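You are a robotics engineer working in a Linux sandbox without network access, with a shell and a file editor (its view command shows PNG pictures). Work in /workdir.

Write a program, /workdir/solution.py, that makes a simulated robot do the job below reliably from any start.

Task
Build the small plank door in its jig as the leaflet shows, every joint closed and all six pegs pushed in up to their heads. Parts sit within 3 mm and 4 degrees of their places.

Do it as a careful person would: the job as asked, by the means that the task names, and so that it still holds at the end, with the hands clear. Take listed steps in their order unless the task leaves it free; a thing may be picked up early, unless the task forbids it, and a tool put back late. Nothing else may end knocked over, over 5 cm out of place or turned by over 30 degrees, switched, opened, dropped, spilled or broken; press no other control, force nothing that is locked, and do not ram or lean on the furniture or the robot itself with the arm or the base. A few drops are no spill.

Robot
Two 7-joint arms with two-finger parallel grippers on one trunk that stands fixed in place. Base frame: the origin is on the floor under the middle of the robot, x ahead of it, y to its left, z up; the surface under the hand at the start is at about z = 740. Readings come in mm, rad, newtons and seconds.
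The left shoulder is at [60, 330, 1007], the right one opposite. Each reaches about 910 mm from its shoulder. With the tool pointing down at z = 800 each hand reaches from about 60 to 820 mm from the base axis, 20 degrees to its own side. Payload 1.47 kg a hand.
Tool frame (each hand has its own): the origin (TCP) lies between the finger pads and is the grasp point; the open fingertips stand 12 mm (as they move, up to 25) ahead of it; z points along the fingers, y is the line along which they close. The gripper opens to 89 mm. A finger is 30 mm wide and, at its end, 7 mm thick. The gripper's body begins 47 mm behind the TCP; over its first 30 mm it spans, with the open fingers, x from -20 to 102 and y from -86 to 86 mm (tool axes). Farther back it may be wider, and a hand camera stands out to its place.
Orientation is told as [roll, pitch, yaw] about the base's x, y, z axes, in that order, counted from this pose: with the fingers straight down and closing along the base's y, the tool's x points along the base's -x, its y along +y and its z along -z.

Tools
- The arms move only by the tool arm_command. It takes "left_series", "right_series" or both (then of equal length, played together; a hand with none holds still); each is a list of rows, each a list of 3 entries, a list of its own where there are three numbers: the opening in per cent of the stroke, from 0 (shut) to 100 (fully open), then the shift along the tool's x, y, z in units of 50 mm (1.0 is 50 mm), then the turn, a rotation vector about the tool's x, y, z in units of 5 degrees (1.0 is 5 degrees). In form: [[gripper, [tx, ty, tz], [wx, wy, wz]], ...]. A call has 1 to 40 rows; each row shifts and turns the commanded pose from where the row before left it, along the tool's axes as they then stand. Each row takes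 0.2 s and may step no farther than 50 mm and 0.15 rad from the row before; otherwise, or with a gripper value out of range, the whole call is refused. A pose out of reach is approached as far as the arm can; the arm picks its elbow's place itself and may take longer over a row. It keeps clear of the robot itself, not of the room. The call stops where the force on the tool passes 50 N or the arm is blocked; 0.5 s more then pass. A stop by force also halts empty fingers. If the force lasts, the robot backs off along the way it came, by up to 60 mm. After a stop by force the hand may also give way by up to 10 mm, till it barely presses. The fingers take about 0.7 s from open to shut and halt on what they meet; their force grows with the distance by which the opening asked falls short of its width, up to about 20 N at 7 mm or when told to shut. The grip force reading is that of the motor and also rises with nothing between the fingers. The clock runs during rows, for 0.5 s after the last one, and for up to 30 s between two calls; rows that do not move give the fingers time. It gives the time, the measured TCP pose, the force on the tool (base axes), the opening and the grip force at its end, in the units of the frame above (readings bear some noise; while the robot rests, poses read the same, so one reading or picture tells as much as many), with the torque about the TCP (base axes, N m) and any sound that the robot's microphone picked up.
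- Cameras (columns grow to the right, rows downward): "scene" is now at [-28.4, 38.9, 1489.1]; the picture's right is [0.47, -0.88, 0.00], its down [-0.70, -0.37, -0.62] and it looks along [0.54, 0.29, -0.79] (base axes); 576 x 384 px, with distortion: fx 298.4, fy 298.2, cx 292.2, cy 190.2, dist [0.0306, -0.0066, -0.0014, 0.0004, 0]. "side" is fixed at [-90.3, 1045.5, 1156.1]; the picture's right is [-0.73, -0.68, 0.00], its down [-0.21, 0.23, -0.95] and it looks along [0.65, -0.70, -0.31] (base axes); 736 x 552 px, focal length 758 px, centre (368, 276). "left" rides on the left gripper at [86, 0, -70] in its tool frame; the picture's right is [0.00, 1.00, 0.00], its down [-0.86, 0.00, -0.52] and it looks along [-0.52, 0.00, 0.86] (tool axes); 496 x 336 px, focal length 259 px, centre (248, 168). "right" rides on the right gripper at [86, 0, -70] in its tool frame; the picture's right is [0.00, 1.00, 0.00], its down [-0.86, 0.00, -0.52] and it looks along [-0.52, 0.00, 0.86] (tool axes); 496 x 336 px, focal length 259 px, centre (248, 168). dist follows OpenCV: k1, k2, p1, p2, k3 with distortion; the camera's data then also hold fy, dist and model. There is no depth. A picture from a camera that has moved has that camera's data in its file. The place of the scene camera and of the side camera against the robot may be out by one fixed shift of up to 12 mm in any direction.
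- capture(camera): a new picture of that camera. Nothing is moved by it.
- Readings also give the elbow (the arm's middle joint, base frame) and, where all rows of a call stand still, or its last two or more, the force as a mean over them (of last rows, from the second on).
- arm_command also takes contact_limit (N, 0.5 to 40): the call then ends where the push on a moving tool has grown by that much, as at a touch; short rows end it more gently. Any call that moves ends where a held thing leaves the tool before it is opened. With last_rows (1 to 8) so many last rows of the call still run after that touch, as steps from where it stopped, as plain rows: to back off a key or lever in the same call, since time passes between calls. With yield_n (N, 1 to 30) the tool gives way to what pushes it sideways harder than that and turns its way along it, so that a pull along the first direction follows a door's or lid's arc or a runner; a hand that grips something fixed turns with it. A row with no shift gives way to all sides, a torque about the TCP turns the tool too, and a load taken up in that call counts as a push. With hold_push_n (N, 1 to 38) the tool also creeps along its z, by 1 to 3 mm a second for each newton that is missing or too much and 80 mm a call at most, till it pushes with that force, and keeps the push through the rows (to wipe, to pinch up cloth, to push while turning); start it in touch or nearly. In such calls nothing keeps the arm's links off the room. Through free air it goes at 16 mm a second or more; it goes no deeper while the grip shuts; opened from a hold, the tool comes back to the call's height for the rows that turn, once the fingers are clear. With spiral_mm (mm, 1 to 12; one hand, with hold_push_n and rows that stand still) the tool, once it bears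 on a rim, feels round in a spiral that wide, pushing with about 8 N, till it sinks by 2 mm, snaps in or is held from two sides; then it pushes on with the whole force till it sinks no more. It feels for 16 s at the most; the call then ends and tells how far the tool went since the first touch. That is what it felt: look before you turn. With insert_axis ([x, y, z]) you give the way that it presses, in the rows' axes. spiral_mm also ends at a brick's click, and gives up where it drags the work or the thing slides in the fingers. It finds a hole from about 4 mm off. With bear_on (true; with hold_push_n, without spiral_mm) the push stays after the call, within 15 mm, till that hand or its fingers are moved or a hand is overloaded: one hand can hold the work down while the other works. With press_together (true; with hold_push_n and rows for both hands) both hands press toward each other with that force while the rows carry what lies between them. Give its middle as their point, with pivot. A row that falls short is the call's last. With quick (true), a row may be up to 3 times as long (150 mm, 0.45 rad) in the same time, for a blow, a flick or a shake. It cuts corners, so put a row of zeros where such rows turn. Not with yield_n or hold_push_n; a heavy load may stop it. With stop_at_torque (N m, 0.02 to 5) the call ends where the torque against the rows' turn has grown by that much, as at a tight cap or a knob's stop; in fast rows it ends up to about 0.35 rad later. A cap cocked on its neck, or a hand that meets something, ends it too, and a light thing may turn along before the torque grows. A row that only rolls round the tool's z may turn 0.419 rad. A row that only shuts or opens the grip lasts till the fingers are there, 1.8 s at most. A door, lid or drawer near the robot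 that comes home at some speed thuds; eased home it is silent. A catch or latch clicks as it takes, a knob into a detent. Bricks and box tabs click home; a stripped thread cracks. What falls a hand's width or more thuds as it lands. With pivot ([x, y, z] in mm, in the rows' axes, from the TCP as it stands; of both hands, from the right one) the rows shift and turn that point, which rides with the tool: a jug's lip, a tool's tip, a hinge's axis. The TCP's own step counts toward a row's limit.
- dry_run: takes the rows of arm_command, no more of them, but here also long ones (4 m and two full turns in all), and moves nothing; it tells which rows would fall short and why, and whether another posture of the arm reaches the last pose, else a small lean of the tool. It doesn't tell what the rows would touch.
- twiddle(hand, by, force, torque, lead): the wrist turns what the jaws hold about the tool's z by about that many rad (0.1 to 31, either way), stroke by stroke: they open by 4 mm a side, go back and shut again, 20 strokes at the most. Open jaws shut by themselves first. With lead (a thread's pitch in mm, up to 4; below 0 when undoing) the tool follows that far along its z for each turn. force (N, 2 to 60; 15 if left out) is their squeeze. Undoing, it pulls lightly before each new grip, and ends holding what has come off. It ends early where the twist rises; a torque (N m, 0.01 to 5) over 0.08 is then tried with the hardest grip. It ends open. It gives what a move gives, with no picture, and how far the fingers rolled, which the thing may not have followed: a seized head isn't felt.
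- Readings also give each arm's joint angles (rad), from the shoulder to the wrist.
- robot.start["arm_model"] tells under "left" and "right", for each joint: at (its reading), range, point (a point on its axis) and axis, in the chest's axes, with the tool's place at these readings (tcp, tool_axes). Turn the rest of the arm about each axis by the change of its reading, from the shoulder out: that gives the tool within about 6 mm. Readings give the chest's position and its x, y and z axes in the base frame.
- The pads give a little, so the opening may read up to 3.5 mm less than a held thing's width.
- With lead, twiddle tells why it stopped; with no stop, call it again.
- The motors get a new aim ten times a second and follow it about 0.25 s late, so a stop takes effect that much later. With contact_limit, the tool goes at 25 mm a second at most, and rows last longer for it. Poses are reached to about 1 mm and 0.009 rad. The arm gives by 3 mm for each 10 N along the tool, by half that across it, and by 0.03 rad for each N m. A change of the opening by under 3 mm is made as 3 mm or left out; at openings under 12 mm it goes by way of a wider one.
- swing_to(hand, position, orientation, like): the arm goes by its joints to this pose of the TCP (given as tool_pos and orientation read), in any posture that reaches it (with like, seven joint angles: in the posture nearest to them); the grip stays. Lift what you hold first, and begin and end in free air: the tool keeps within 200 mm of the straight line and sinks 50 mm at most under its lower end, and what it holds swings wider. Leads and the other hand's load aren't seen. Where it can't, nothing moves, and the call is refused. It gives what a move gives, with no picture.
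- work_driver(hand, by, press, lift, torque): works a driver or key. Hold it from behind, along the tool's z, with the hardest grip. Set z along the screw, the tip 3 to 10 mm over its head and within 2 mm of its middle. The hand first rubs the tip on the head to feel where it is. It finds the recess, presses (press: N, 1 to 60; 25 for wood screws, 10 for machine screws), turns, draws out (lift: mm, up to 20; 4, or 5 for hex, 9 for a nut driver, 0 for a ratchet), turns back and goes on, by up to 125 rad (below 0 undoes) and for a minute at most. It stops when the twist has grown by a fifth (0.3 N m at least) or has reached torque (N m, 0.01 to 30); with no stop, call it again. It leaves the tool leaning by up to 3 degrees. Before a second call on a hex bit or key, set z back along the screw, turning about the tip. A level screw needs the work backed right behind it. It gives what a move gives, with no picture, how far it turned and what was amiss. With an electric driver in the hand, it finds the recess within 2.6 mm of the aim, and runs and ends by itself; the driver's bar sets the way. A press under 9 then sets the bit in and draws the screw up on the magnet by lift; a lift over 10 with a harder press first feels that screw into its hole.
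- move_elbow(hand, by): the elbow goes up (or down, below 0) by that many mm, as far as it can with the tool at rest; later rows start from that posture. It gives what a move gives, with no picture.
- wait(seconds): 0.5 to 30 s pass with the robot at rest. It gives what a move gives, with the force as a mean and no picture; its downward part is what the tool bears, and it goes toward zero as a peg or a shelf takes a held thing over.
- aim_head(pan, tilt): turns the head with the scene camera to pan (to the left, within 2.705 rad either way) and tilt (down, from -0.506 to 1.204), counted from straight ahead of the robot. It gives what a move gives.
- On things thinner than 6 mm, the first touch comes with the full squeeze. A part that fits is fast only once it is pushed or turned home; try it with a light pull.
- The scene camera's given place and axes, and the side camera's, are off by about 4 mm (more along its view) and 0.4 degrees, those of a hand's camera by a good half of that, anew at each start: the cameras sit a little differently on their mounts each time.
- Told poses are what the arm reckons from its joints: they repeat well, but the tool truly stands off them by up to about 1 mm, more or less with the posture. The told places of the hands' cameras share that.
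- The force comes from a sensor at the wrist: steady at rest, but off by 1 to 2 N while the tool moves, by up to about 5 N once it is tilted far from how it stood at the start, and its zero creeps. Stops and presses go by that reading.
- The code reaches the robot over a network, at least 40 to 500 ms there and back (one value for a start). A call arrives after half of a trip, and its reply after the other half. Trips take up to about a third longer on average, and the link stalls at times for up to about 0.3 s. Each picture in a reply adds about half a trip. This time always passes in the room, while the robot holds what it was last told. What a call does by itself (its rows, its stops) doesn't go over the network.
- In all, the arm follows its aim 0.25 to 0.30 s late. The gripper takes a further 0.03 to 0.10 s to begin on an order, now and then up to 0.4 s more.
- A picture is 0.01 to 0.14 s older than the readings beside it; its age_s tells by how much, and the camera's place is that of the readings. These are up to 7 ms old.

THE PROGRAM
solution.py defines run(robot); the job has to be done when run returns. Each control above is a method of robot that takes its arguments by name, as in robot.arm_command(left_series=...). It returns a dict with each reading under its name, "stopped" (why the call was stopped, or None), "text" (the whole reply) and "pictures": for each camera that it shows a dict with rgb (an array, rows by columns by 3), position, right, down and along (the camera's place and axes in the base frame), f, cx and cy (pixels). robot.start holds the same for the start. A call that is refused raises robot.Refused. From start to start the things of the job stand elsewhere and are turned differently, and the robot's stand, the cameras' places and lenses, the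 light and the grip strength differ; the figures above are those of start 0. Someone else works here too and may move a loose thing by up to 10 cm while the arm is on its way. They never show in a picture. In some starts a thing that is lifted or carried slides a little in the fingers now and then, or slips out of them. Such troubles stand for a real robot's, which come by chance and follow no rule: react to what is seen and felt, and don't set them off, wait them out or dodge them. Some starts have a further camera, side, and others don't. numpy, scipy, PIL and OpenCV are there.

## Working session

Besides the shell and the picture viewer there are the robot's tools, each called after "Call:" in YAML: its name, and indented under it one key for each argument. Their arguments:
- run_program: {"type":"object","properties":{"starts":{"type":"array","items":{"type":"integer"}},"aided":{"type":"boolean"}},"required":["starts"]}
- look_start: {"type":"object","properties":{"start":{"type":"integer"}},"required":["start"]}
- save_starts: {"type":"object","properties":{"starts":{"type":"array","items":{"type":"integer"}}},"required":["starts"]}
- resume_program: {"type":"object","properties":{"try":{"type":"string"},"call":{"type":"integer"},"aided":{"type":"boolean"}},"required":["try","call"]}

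Start 0 reads:
time: 0.0
left_tool_pos: [430.2, 474.9, 1035.8]
left_orientation: [0.0, 0.0, 0.0]
left_wrist_force: [0.0, 0.0, 0.0]
left_wrist_torque: [0.0, 0.0, 0.0]
left_grip_width: 88.7
left_grasp_force: 0.1
left_joint angles: [-1.288, -0.407, 0.771, 2.117, 0.288, 1.332, 2.512]
left_elbow: [72.0, 242.1, 1291.1]
right_tool_pos: [462.3, 20.5, 1021.7]
right_orientation: [0.0, 0.0, 0.0]
right_wrist_force: [0.0, 0.0, 0.0]
right_wrist_torque: [0.0, 0.0, 0.0]
right_grip_width: 88.7
right_grasp_force: 0.2
right_joint angles: [0.559, 0.192, 0.176, 1.651, -0.035, 1.302, -2.402]
right_elbow: [145.9, -266.0, 1285.0]
chest position: [0.1, 0.0, 1007.0]
chest axes: [[1.0, 0.0, 0.0], [0.0, 1.0, 0.0], [0.0, 0.0, 1.0]]
head pan, tilt: [0.487, 0.908]
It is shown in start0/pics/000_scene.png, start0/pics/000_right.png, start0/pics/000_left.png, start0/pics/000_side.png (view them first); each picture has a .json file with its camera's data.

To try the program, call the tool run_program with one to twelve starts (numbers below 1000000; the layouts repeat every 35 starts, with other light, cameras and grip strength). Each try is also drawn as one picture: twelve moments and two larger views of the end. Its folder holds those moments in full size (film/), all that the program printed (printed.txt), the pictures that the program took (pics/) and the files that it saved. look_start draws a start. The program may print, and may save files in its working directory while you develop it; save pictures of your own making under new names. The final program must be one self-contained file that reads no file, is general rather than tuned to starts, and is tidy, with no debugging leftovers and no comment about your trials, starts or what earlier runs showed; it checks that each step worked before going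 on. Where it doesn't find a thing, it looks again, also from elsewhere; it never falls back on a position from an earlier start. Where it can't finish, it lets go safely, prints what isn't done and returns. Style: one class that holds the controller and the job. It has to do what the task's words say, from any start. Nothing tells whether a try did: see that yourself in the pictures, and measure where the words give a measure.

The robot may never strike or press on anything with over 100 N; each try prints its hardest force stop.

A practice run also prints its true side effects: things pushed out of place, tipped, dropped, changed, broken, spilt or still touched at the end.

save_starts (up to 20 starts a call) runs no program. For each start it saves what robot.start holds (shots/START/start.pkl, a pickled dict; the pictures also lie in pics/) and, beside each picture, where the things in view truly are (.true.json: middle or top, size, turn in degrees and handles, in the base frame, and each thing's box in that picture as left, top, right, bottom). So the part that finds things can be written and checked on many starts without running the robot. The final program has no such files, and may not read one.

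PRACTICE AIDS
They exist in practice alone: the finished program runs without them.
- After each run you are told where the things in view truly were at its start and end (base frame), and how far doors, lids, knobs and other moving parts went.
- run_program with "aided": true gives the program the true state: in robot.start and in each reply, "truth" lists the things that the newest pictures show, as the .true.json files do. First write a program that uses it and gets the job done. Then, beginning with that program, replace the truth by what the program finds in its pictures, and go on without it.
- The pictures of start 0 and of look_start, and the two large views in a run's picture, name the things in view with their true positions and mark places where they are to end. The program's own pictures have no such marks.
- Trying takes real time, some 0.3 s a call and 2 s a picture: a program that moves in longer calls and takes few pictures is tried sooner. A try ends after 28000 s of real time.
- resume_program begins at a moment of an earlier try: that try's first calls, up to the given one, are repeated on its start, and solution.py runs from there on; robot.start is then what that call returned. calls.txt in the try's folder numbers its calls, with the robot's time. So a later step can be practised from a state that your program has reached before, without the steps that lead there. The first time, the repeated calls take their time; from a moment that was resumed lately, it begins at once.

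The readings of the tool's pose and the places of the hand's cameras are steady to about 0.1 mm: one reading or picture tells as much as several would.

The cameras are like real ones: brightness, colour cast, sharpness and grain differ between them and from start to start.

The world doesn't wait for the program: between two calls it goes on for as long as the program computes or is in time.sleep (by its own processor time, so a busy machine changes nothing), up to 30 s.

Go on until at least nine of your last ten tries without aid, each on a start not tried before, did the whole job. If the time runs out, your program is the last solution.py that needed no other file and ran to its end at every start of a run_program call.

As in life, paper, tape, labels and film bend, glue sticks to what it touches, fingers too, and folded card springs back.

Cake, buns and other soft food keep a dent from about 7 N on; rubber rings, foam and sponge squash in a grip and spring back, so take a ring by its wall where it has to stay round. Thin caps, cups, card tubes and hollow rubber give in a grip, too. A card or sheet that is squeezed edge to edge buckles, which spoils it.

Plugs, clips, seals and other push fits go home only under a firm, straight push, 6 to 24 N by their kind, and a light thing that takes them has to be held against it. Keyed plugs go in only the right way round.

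```bash
cd /workdir; ls -laR . | head -50; for f in start0/pics/*.json; do echo $f; cat $f; echo; done; nproc; free -g; python3 -c "import cv2, scipy, numpy; print(cv2.__version__, scipy.__version__, numpy.__version__)"
```

```text
.:
total 16
drwxr-xr-x  4 agent agent 4096 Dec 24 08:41 .
drwxr-xr-x 22 root  root  4096 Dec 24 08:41 ..
drwxr-xr-x  2 agent agent 4096 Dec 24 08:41 pics
drwxr-xr-x  3 agent agent 4096 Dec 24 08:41 start0

./pics:
total 8
drwxr-xr-x 2 agent agent 4096 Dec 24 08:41 .
drwxr-xr-x 4 agent agent 4096 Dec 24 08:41 ..

./start0:
total 12
drwxr-xr-x 3 agent agent 4096 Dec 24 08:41 .
drwxr-xr-x 4 agent agent 4096 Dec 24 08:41 ..
drwxr-xr-x 2 agent agent 4096 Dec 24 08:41 pics

./start0/pics:
total 1380
drwxr-xr-x 2 agent agent   4096 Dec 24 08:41 .
drwxr-xr-x 3 agent agent   4096 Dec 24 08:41 ..
-rw-r--r-- 1 agent agent    194 Jan  1  1970 000_left.json
-rw-r--r-- 1 agent agent 172719 Jan  1  1970 000_left.png
-rw-r--r-- 1 agent agent    192 Jan  1  1970 000_right.json
-rw-r--r-- 1 agent agent 224064 Jan  1  1970 000_right.png
-rw-r--r-- 1 agent agent    273 Jan  1  1970 000_scene.json
-rw-r--r-- 1 agent agent 297311 Jan  1  1970 000_scene.png
-rw-r--r-- 1 agent agent    196 Jan  1  1970 000_side.json
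-rw-r--r-- 1 agent agent 687004 Jan  1  1970 000_side.png
start0/pics/000_left.json
{"position": [343.8, 474.0, 1105.9], "right": [0.0003, 1.0, -0.0011], "down": [0.8553, 0.0003, 0.5182], "along": [0.5182, -0.0011, -0.8553], "f": 259.0, "cx": 248.0, "cy": 168.0, "age_s": 0.046}
start0/pics/000_right.json
{"position": [377.2, 20.1, 1091.7], "right": [-0.0002, 1.0, -0.0014], "down": [0.8554, 0.0009, 0.518], "along": [0.518, -0.0011, -0.8554], "f": 259.0, "cx": 248.0, "cy": 168.0, "age_s": 0.041}
start0/pics/000_scene.json
{"position": [-28.4, 38.9, 1489.1], "right": [0.4677, -0.8839, 0.0], "down": [-0.6963, -0.3684, -0.616], "along": [0.5445, 0.2881, -0.7877], "f": 298.4, "cx": 292.2, "cy": 190.2, "fy": 298.2, "dist": [0.0306, -0.0066, -0.0014, 0.0004, 0], "model": "radial", "age_s": 0.018}
start0/pics/000_side.json
{"position": [-90.3, 1045.5, 1156.1], "right": [-0.7318, -0.6815, 0.0], "down": [-0.2128, 0.2285, -0.95], "along": [0.6474, -0.6952, -0.3122], "f": 758.3, "cx": 368.0, "cy": 276.0, "age_s": 0.078}
2
               total        used        free      shared  buff/cache   available
Mem:               3           0           3           0           0           3
Swap:              0           0           0
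4.12.0 1.16.1 2.3.5
```

View /workdir/start0/pics/000_scene.png

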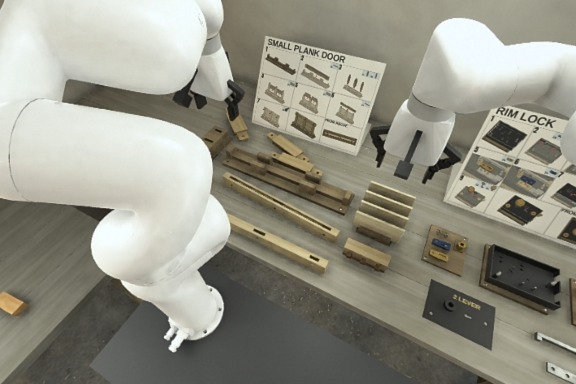

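View /workdir/start0/pics/000_right.png

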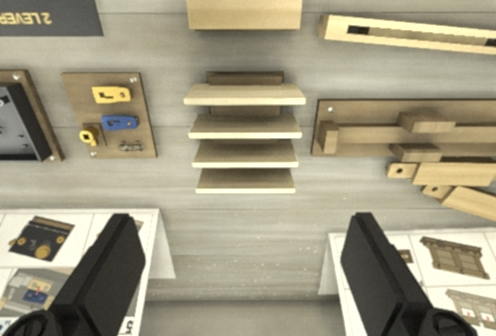

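View /workdir/start0/pics/000_left.png

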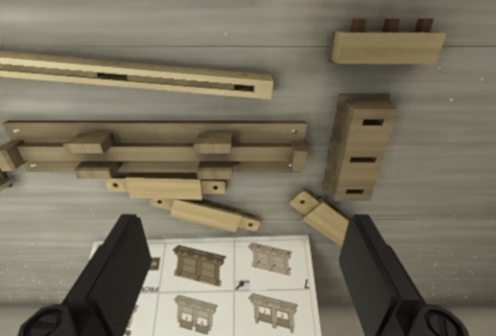

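View /workdir/start0/pics/000_side.png

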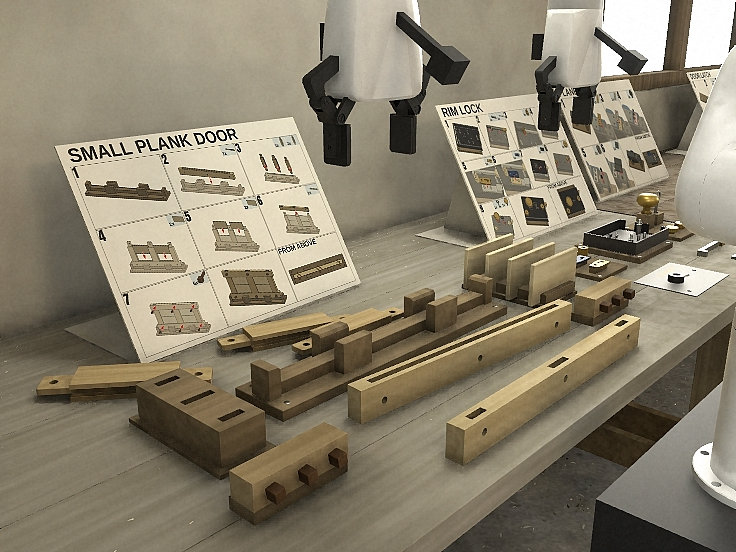

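Call:
look_start:
  start: 0

```text
time: 0.0
left_tool_pos: [430.2, 474.9, 1035.8]
left_orientation: [0.0, 0.0, 0.0]
left_wrist_force: [0.0, 0.0, 0.0]
left_wrist_torque: [0.0, 0.0, 0.0]
left_grip_width: 88.7
left_grasp_force: 0.1
left_joint angles: [-1.288, -0.407, 0.771, 2.117, 0.288, 1.332, 2.512]
left_elbow: [72.0, 242.1, 1291.1]
right_tool_pos: [462.3, 20.5, 1021.7]
right_orientation: [0.0, 0.0, 0.0]
right_wrist_force: [0.0, 0.0, 0.0]
right_wrist_torque: [0.0, 0.0, 0.0]
right_grip_width: 88.7
right_grasp_force: 0.2
right_joint angles: [0.559, 0.192, 0.176, 1.651, -0.035, 1.302, -2.402]
right_elbow: [145.9, -266.0, 1285.0]
chest position: [0.1, 0.0, 1007.0]
chest axes: [[1.0, 0.0, 0.0], [0.0, 1.0, 0.0], [0.0, 0.0, 1.0]]
head pan, tilt: [0.487, 0.908]
pictures: runs/001_start0/pics/000_scene.png, runs/001_start0/pics/000_right.png, runs/001_start0/pics/000_left.png, runs/001_start0/pics/000_side.png
```

Call:
save_starts:
  starts: [0,1,2,3,4,5,6,7,8,9,10,11,12,13,14,15,16,17,18,19]

```text
shots/0: start.pkl, 
shots/1: start.pkl, pics/000_scene.true.json, pics/000_right.true.json, pics/000_left.true.json, pics/000_side.true.json
shots/2: start.pkl, pics/000_scene.true.json, pics/000_right.true.json, pics/000_left.true.json, pics/000_side.true.json
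shots/3: start.pkl, 
shots/4: start.pkl, 
shots/5: start.pkl, pics/000_scene.true.json, pics/000_right.true.json, pics/000_left.true.json, pics/000_side.true.json
shots/6: start.pkl, pics/000_scene.true.json, pics/000_right.true.json, pics/000_left.true.json, pics/000_side.true.json
shots/7: start.pkl, pics/000_scene.true.json, pics/000_right.true.json, pics/000_left.true.json, pics/000_side.true.json
shots/8: start.pkl, 
shots/9: start.pkl, pics/000_scene.true.json, pics/000_right.true.json, pics/000_left.true.json, pics/000_side.true.json
shots/10: start.pkl, pics/000_scene.true.json, pics/000_right.true.json, pics/000_left.true.json, pics/000_side.true.json
shots/11: start.pkl, pics/000_scene.true.json, pics/000_right.true.json, pics/000_left.true.json, pics/000_side.true.json
shots/12: start.pkl, pics/000_scene.true.json, pics/000_right.true.json, pics/000_left.true.json, pics/000_side.true.json
shots/13: start.pkl, pics/000_scene.true.json, pics/000_right.true.json, pics/000_left.true.json, pics/000_side.true.json
shots/14: start.pkl, pics/000_scene.true.json, pics/000_right.true.json, pics/000_left.true.json, pics/000_side.true.json
shots/15: start.pkl, pics/000_scene.true.json, pics/000_right.true.json, pics/000_left.true.json, pics/000_side.true.json
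shots/16: start.pkl, pics/000_scene.true.json, pics/000_right.true.json, pics/000_left.true.json, pics/000_side.true.json
shots/17: start.pkl, pics/000_scene.true.json, pics/000_right.true.json, pics/000_left.true.json, pics/000_side.true.json
shots/18: start.pkl, pics/000_scene.true.json, pics/000_right.true.json, pics/000_left.true.json, pics/000_side.true.json
shots/19: start.pkl, 
```

```bash
cd /workdir; ls -R shots/0 shots/1 shots/3 runs; for f in shots/1/pics/*.true.json; do echo $f; cat $f; echo; done
```

```text
runs:
001_start0

runs/001_start0:
pics

runs/001_start0/pics:
000_left.json
000_left.png
000_right.json
000_right.png
000_scene.json
000_scene.png
000_side.json
000_side.png

shots/0:
pics
start.pkl

shots/0/pics:
000_left.json
000_left.png
000_right.json
000_right.png
000_scene.json
000_scene.png
000_side.json
000_side.png

shots/1:
pics
start.pkl

shots/1/pics:
000_left.json
000_left.png
000_left.true.json
000_right.json
000_right.png
000_right.true.json
000_scene.json
000_scene.png
000_scene.true.json
000_side.json
000_side.png
000_side.true.json

shots/3:
pics
start.pkl

shots/3/pics:
000_left.json
000_left.png
000_right.json
000_right.png
000_scene.json
000_scene.png
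000_side.json
000_side.png
shots/1/pics/000_left.true.json
{"time_s": 0.0, "things": [{"name": "door stile", "centre": [540.0, 323.0, 760.0], "size": [400.0, 22.0, 40.0], "yaw": 82.0, "tilt": 0, "foot_top_z": [740.0, 780.0], "box": [7, 151, 251, 200]}, {"name": "door stile", "centre": [447.0, 302.0, 760.0], "size": [400.0, 22.0, 40.0], "yaw": -88.0, "tilt": 180, "foot_top_z": [740.0, 780.0], "box": [0, 110, 239, 140]}, {"name": "end rail", "centre": [374.0, 473.0, 751.0], "size": [40.0, 22.0, 198.0], "yaw": -6.0, "tilt": 90, "foot_top_z": [740.0, 762.0], "box": [148, 55, 286, 96]}, {"name": "middle rail", "centre": [543.0, 742.0, 751.0], "size": [50.0, 22.0, 198.0], "yaw": -78.0, "tilt": 90, "foot_top_z": [740.0, 762.0], "box": [357, 120, 394, 216]}, {"name": "end rail", "centre": [738.0, 315.0, 751.0], "size": [40.0, 22.0, 198.0], "yaw": -156.0, "tilt": 90, "foot_top_z": [740.0, 762.0], "box": [144, 231, 197, 263]}, {"name": "door board", "centre": [562.0, -30.0, 781.0], "size": [132.0, 8.0, 66.0], "yaw": -90.0, "tilt": 0, "foot_top_z": [748.0, 814.0]}, {"name": "door board", "centre": [602.0, -30.0, 781.0], "size": [132.0, 8.0, 66.0], "yaw": -90.0, "tilt": 0, "foot_top_z": [748.0, 814.0]}, {"name": "door board", "centre": [642.0, -30.0, 781.0], "size": [132.0, 8.0, 66.0], "yaw": -90.0, "tilt": 0, "foot_top_z": [748.0, 814.0]}, {"name": "door board", "centre": [682.0, -30.0, 781.0], "size": [132.0, 8.0, 66.0], "yaw": -90.0, "tilt": 0, "foot_top_z": [748.0, 814.0], "box": [0, 229, 17, 247]}, {"name": "oak peg", "centre": [470.0, 629.0, 767.0], "size": [12.0, 12.0, 44.0], "yaw": -90.0, "tilt": 90, "foot_top_z": [760.0, 774.0], "box": [314, 126, 325, 137]}, {"name": "oak peg", "centre": [470.0, 591.0, 767.0], "size": [12.0, 12.0, 44.0], "yaw": -90.0, "tilt": 90, "foot_top_z":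 [760.0, 774.0], "box": [290, 126, 300, 137]}, {"name": "oak peg", "centre": [470.0, 553.0, 767.0], "size": [12.0, 12.0, 44.0], "yaw": -90.0, "tilt": 90, "foot_top_z": [760.0, 774.0], "box": [266, 126, 276, 137]}, {"name": "oak peg", "centre": [470.0, 9.0, 767.0], "size": [12.0, 12.0, 44.0], "yaw": -90.0, "tilt": 90, "foot_top_z": [760.0, 774.0]}, {"name": "oak peg", "centre": [470.0, -29.0, 767.0], "size": [12.0, 12.0, 44.0], "yaw": -90.0, "tilt": 90, "foot_top_z": [760.0, 774.0]}, {"name": "oak peg", "centre": [470.0, -67.0, 767.0], "size": [12.0, 12.0, 44.0], "yaw": -90.0, "tilt": 90, "foot_top_z": [760.0, 774.0]}, {"name": "brass lever", "centre": [570.0, -199.0, 759.0], "size": [45.0, 19.0, 4.0], "yaw": -90.0, "tilt": 0, "foot_top_z": [757.0, 761.0]}]}
shots/1/pics/000_right.true.json
{"time_s": 0.0, "things": [{"name": "door stile", "centre": [540.0, 323.0, 760.0], "size": [400.0, 22.0, 40.0], "yaw": 82.0, "tilt": 0, "foot_top_z": [740.0, 780.0], "box": [327, 116, 496, 163]}, {"name": "door stile", "centre": [447.0, 302.0, 760.0], "size": [400.0, 22.0, 40.0], "yaw": -88.0, "tilt": 180, "foot_top_z": [740.0, 780.0], "box": [319, 64, 496, 97]}, {"name": "end rail", "centre": [374.0, 473.0, 751.0], "size": [40.0, 22.0, 198.0], "yaw": -6.0, "tilt": 90, "foot_top_z": [740.0, 762.0]}, {"name": "middle rail", "centre": [543.0, 742.0, 751.0], "size": [50.0, 22.0, 198.0], "yaw": -78.0, "tilt": 90, "foot_top_z": [740.0, 762.0]}, {"name": "end rail", "centre": [738.0, 315.0, 751.0], "size": [40.0, 22.0, 198.0], "yaw": -156.0, "tilt": 90, "foot_top_z": [740.0, 762.0], "box": [395, 220, 477, 256]}, {"name": "door board", "centre": [562.0, -30.0, 781.0], "size": [132.0, 8.0, 66.0], "yaw": -90.0, "tilt": 0, "foot_top_z": [748.0, 814.0], "box": [164, 155, 269, 184]}, {"name": "door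 board", "centre": [602.0, -30.0, 781.0], "size": [132.0, 8.0, 66.0], "yaw": -90.0, "tilt": 0, "foot_top_z": [748.0, 814.0], "box": [169, 184, 268, 208]}, {"name": "door board", "centre": [642.0, -30.0, 781.0], "size": [132.0, 8.0, 66.0], "yaw": -90.0, "tilt": 0, "foot_top_z": [748.0, 814.0], "box": [174, 208, 267, 230]}, {"name": "door board", "centre": [682.0, -30.0, 781.0], "size": [132.0, 8.0, 66.0], "yaw": -90.0, "tilt": 0, "foot_top_z": [748.0, 814.0], "box": [177, 230, 266, 250]}, {"name": "oak peg", "centre": [470.0, 629.0, 767.0], "size": [12.0, 12.0, 44.0], "yaw": -90.0, "tilt": 90, "foot_top_z": [760.0, 774.0]}, {"name": "oak peg", "centre": [470.0, 591.0, 767.0], "size": [12.0, 12.0, 44.0], "yaw": -90.0, "tilt": 90, "foot_top_z": [760.0, 774.0]}, {"name": "oak peg", "centre": [470.0, 553.0, 767.0], "size": [12.0, 12.0, 44.0], "yaw": -90.0, "tilt": 90, "foot_top_z": [760.0, 774.0]}, {"name": "oak peg", "centre": [470.0, 9.0, 767.0], "size": [12.0, 12.0, 44.0], "yaw": -90.0, "tilt": 90, "foot_top_z": [760.0, 774.0], "box": [241, 79, 253, 93]}, {"name": "oak peg", "centre": [470.0, -29.0, 767.0], "size": [12.0, 12.0, 44.0], "yaw": -90.0, "tilt": 90, "foot_top_z": [760.0, 774.0], "box": [209, 79, 221, 93]}, {"name": "oak peg", "centre": [470.0, -67.0, 767.0], "size": [12.0, 12.0, 44.0], "yaw": -90.0, "tilt": 90, "foot_top_z": [760.0, 774.0], "box": [177, 79, 189, 93]}, {"name": "brass lever", "centre": [570.0, -199.0, 759.0], "size": [45.0, 19.0, 4.0], "yaw": -90.0, "tilt": 0, "foot_top_z": [757.0, 761.0], "box": [86, 158, 121, 171]}]}
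shots/1/pics/000_scene.true.json
{"time_s": 0.0, "things": [{"name": "door stile", "centre": [540.0, 323.0, 760.0], "size": [400.0, 22.0, 40.0], "yaw": 82.0, "tilt": 0, "foot_top_z": [740.0, 780.0], "box": [248, 155, 329, 201]}, {"name": "door stile", "centre": [447.0, 302.0, 760.0], "size": [400.0, 22.0, 40.0], "yaw": -88.0, "tilt": 180, "foot_top_z": [740.0, 780.0], "box": [236, 174, 329, 215]}, {"name": "end rail", "centre": [374.0, 473.0, 751.0], "size": [40.0, 22.0, 198.0], "yaw": -6.0, "tilt": 90, "foot_top_z": [740.0, 762.0], "box": [216, 182, 257, 207]}, {"name": "middle rail", "centre": [543.0, 742.0, 751.0], "size": [50.0, 22.0, 198.0], "yaw": -78.0, "tilt": 90, "foot_top_z": [740.0, 762.0], "box": [198, 136, 221, 164]}, {"name": "end rail", "centre": [738.0, 315.0, 751.0], "size": [40.0, 22.0, 198.0], "yaw": -156.0, "tilt": 90, "foot_top_z": [740.0, 762.0], "box": [285, 146, 326, 156]}, {"name": "door board", "centre": [562.0, -30.0, 781.0], "size": [132.0, 8.0, 66.0], "yaw": -90.0, "tilt": 0, "foot_top_z": [748.0, 814.0], "box": [351, 187, 390, 209]}, {"name": "door board", "centre": [602.0, -30.0, 781.0], "size": [132.0, 8.0, 66.0], "yaw": -90.0, "tilt": 0, "foot_top_z": [748.0, 814.0], "box": [355, 180, 391, 198]}, {"name": "door board", "centre": [642.0, -30.0, 781.0], "size": [132.0, 8.0, 66.0], "yaw": -90.0, "tilt": 0, "foot_top_z": [748.0, 814.0], "box": [357, 173, 393, 191]}, {"name": "door board", "centre": [682.0, -30.0, 781.0], "size": [132.0, 8.0, 66.0], "yaw": -90.0, "tilt": 0, "foot_top_z": [748.0, 814.0], "box": [361, 167, 396, 184]}, {"name": "oak peg", "centre": [470.0, 629.0, 767.0], "size": [12.0, 12.0, 44.0], "yaw": -90.0, "tilt": 90, "foot_top_z": [760.0, 774.0]}, {"name": "oak peg", "centre": [470.0, 591.0, 767.0], "size": [12.0, 12.0, 44.0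], "yaw": -90.0, "tilt": 90, "foot_top_z": [760.0, 774.0]}, {"name": "oak peg", "centre": [470.0, 553.0, 767.0], "size": [12.0, 12.0, 44.0], "yaw": -90.0, "tilt": 90, "foot_top_z": [760.0, 774.0]}, {"name": "oak peg", "centre": [470.0, 9.0, 767.0], "size": [12.0, 12.0, 44.0], "yaw": -90.0, "tilt": 90, "foot_top_z": [760.0, 774.0]}, {"name": "oak peg", "centre": [470.0, -29.0, 767.0], "size": [12.0, 12.0, 44.0], "yaw": -90.0, "tilt": 90, "foot_top_z": [760.0, 774.0]}, {"name": "oak peg", "centre": [470.0, -67.0, 767.0], "size": [12.0, 12.0, 44.0], "yaw": -90.0, "tilt": 90, "foot_top_z": [760.0, 774.0]}, {"name": "brass lever", "centre": [570.0, -199.0, 759.0], "size": [45.0, 19.0, 4.0], "yaw": -90.0, "tilt": 0, "foot_top_z": [757.0, 761.0], "box": [407, 213, 420, 221]}]}
shots/1/pics/000_side.true.json
{"time_s": 0.0, "things": [{"name": "door stile", "centre": [540.0, 323.0, 760.0], "size": [400.0, 22.0, 40.0], "yaw": 82.0, "tilt": 0, "foot_top_z": [740.0, 780.0], "box": [271, 239, 463, 357]}, {"name": "door stile", "centre": [447.0, 302.0, 760.0], "size": [400.0, 22.0, 40.0], "yaw": -88.0, "tilt": 180, "foot_top_z": [740.0, 780.0], "box": [354, 243, 501, 383]}, {"name": "end rail", "centre": [374.0, 473.0, 751.0], "size": [40.0, 22.0, 198.0], "yaw": -6.0, "tilt": 90, "foot_top_z": [740.0, 762.0], "box": [357, 344, 469, 424]}, {"name": "middle rail", "centre": [543.0, 742.0, 751.0], "size": [50.0, 22.0, 198.0], "yaw": -78.0, "tilt": 90, "foot_top_z": [740.0, 762.0], "box": [80, 409, 241, 483]}, {"name": "end rail", "centre": [738.0, 315.0, 751.0], "size": [40.0, 22.0, 198.0], "yaw": -156.0, "tilt": 90, "foot_top_z": [740.0, 762.0], "box": [260, 235, 310, 290]}, {"name": "door board", "centre": [562.0, -30.0, 781.0], "size": [132.0, 8.0, 66.0], "yaw": -90.0, "tilt": 0, "foot_top_z":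 [748.0, 814.0], "box": [456, 181, 494, 234]}, {"name": "door board", "centre": [602.0, -30.0, 781.0], "size": [132.0, 8.0, 66.0], "yaw": -90.0, "tilt": 0, "foot_top_z": [748.0, 814.0], "box": [438, 177, 476, 229]}, {"name": "door board", "centre": [642.0, -30.0, 781.0], "size": [132.0, 8.0, 66.0], "yaw": -90.0, "tilt": 0, "foot_top_z": [748.0, 814.0], "box": [420, 173, 458, 220]}, {"name": "door board", "centre": [682.0, -30.0, 781.0], "size": [132.0, 8.0, 66.0], "yaw": -90.0, "tilt": 0, "foot_top_z": [748.0, 814.0], "box": [403, 169, 441, 219]}, {"name": "oak peg", "centre": [470.0, 629.0, 767.0], "size": [12.0, 12.0, 44.0], "yaw": -90.0, "tilt": 90, "foot_top_z": [760.0, 774.0], "box": [277, 401, 294, 418]}, {"name": "oak peg", "centre": [470.0, 591.0, 767.0], "size": [12.0, 12.0, 44.0], "yaw": -90.0, "tilt": 90, "foot_top_z": [760.0, 774.0], "box": [299, 385, 315, 401]}, {"name": "oak peg", "centre": [470.0, 553.0, 767.0], "size": [12.0, 12.0, 44.0], "yaw": -90.0, "tilt": 90, "foot_top_z": [760.0, 774.0], "box": [319, 370, 335, 386]}, {"name": "oak peg", "centre": [470.0, 9.0, 767.0], "size": [12.0, 12.0, 44.0], "yaw": -90.0, "tilt": 90, "foot_top_z": [760.0, 774.0], "box": [513, 228, 523, 238]}, {"name": "oak peg", "centre": [470.0, -29.0, 767.0], "size": [12.0, 12.0, 44.0], "yaw": -90.0, "tilt": 90, "foot_top_z": [760.0, 774.0], "box": [522, 222, 531, 232]}, {"name": "oak peg", "centre": [470.0, -67.0, 767.0], "size": [12.0, 12.0, 44.0], "yaw": -90.0, "tilt": 90, "foot_top_z": [760.0, 774.0], "box": [530, 215, 540, 225]}, {"name": "brass lever", "centre": [570.0, -199.0, 759.0], "size": [45.0, 19.0, 4.0], "yaw": -90.0, "tilt": 0, "foot_top_z": [757.0, 761.0], "box": [502, 187, 519, 196]}]}
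```

View /workdir/runs/001_start0/pics/000_side.png

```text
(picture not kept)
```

Call:
save_starts:
  starts: [20,21,22,23,24,25,26,27,28,29,30,31,32,33,34]

```text
shots/20: start.pkl, pics/000_scene.true.json, pics/000_right.true.json, pics/000_left.true.json, pics/000_side.true.json
shots/21: start.pkl, 
shots/22: start.pkl, pics/000_scene.true.json, pics/000_right.true.json, pics/000_left.true.json, pics/000_side.true.json
shots/23: start.pkl, 
shots/24: start.pkl, pics/000_scene.true.json, pics/000_right.true.json, pics/000_left.true.json, pics/000_side.true.json
shots/25: start.pkl, 
shots/26: start.pkl, pics/000_scene.true.json, pics/000_right.true.json, pics/000_left.true.json, pics/000_side.true.json
shots/27: start.pkl, pics/000_scene.true.json, pics/000_right.true.json, pics/000_left.true.json, pics/000_side.true.json
shots/28: start.pkl, 
shots/29: start.pkl, pics/000_scene.true.json, pics/000_right.true.json, pics/000_left.true.json, pics/000_side.true.json
shots/30: start.pkl, pics/000_scene.true.json, pics/000_right.true.json, pics/000_left.true.json, pics/000_side.true.json
shots/31: start.pkl, pics/000_scene.true.json, pics/000_right.true.json, pics/000_left.true.json, pics/000_side.true.json
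shots/32: start.pkl, pics/000_scene.true.json, pics/000_right.true.json, pics/000_left.true.json, pics/000_side.true.json
shots/33: start.pkl, pics/000_scene.true.json, pics/000_right.true.json, pics/000_left.true.json, pics/000_side.true.json
shots/34: start.pkl, 
```

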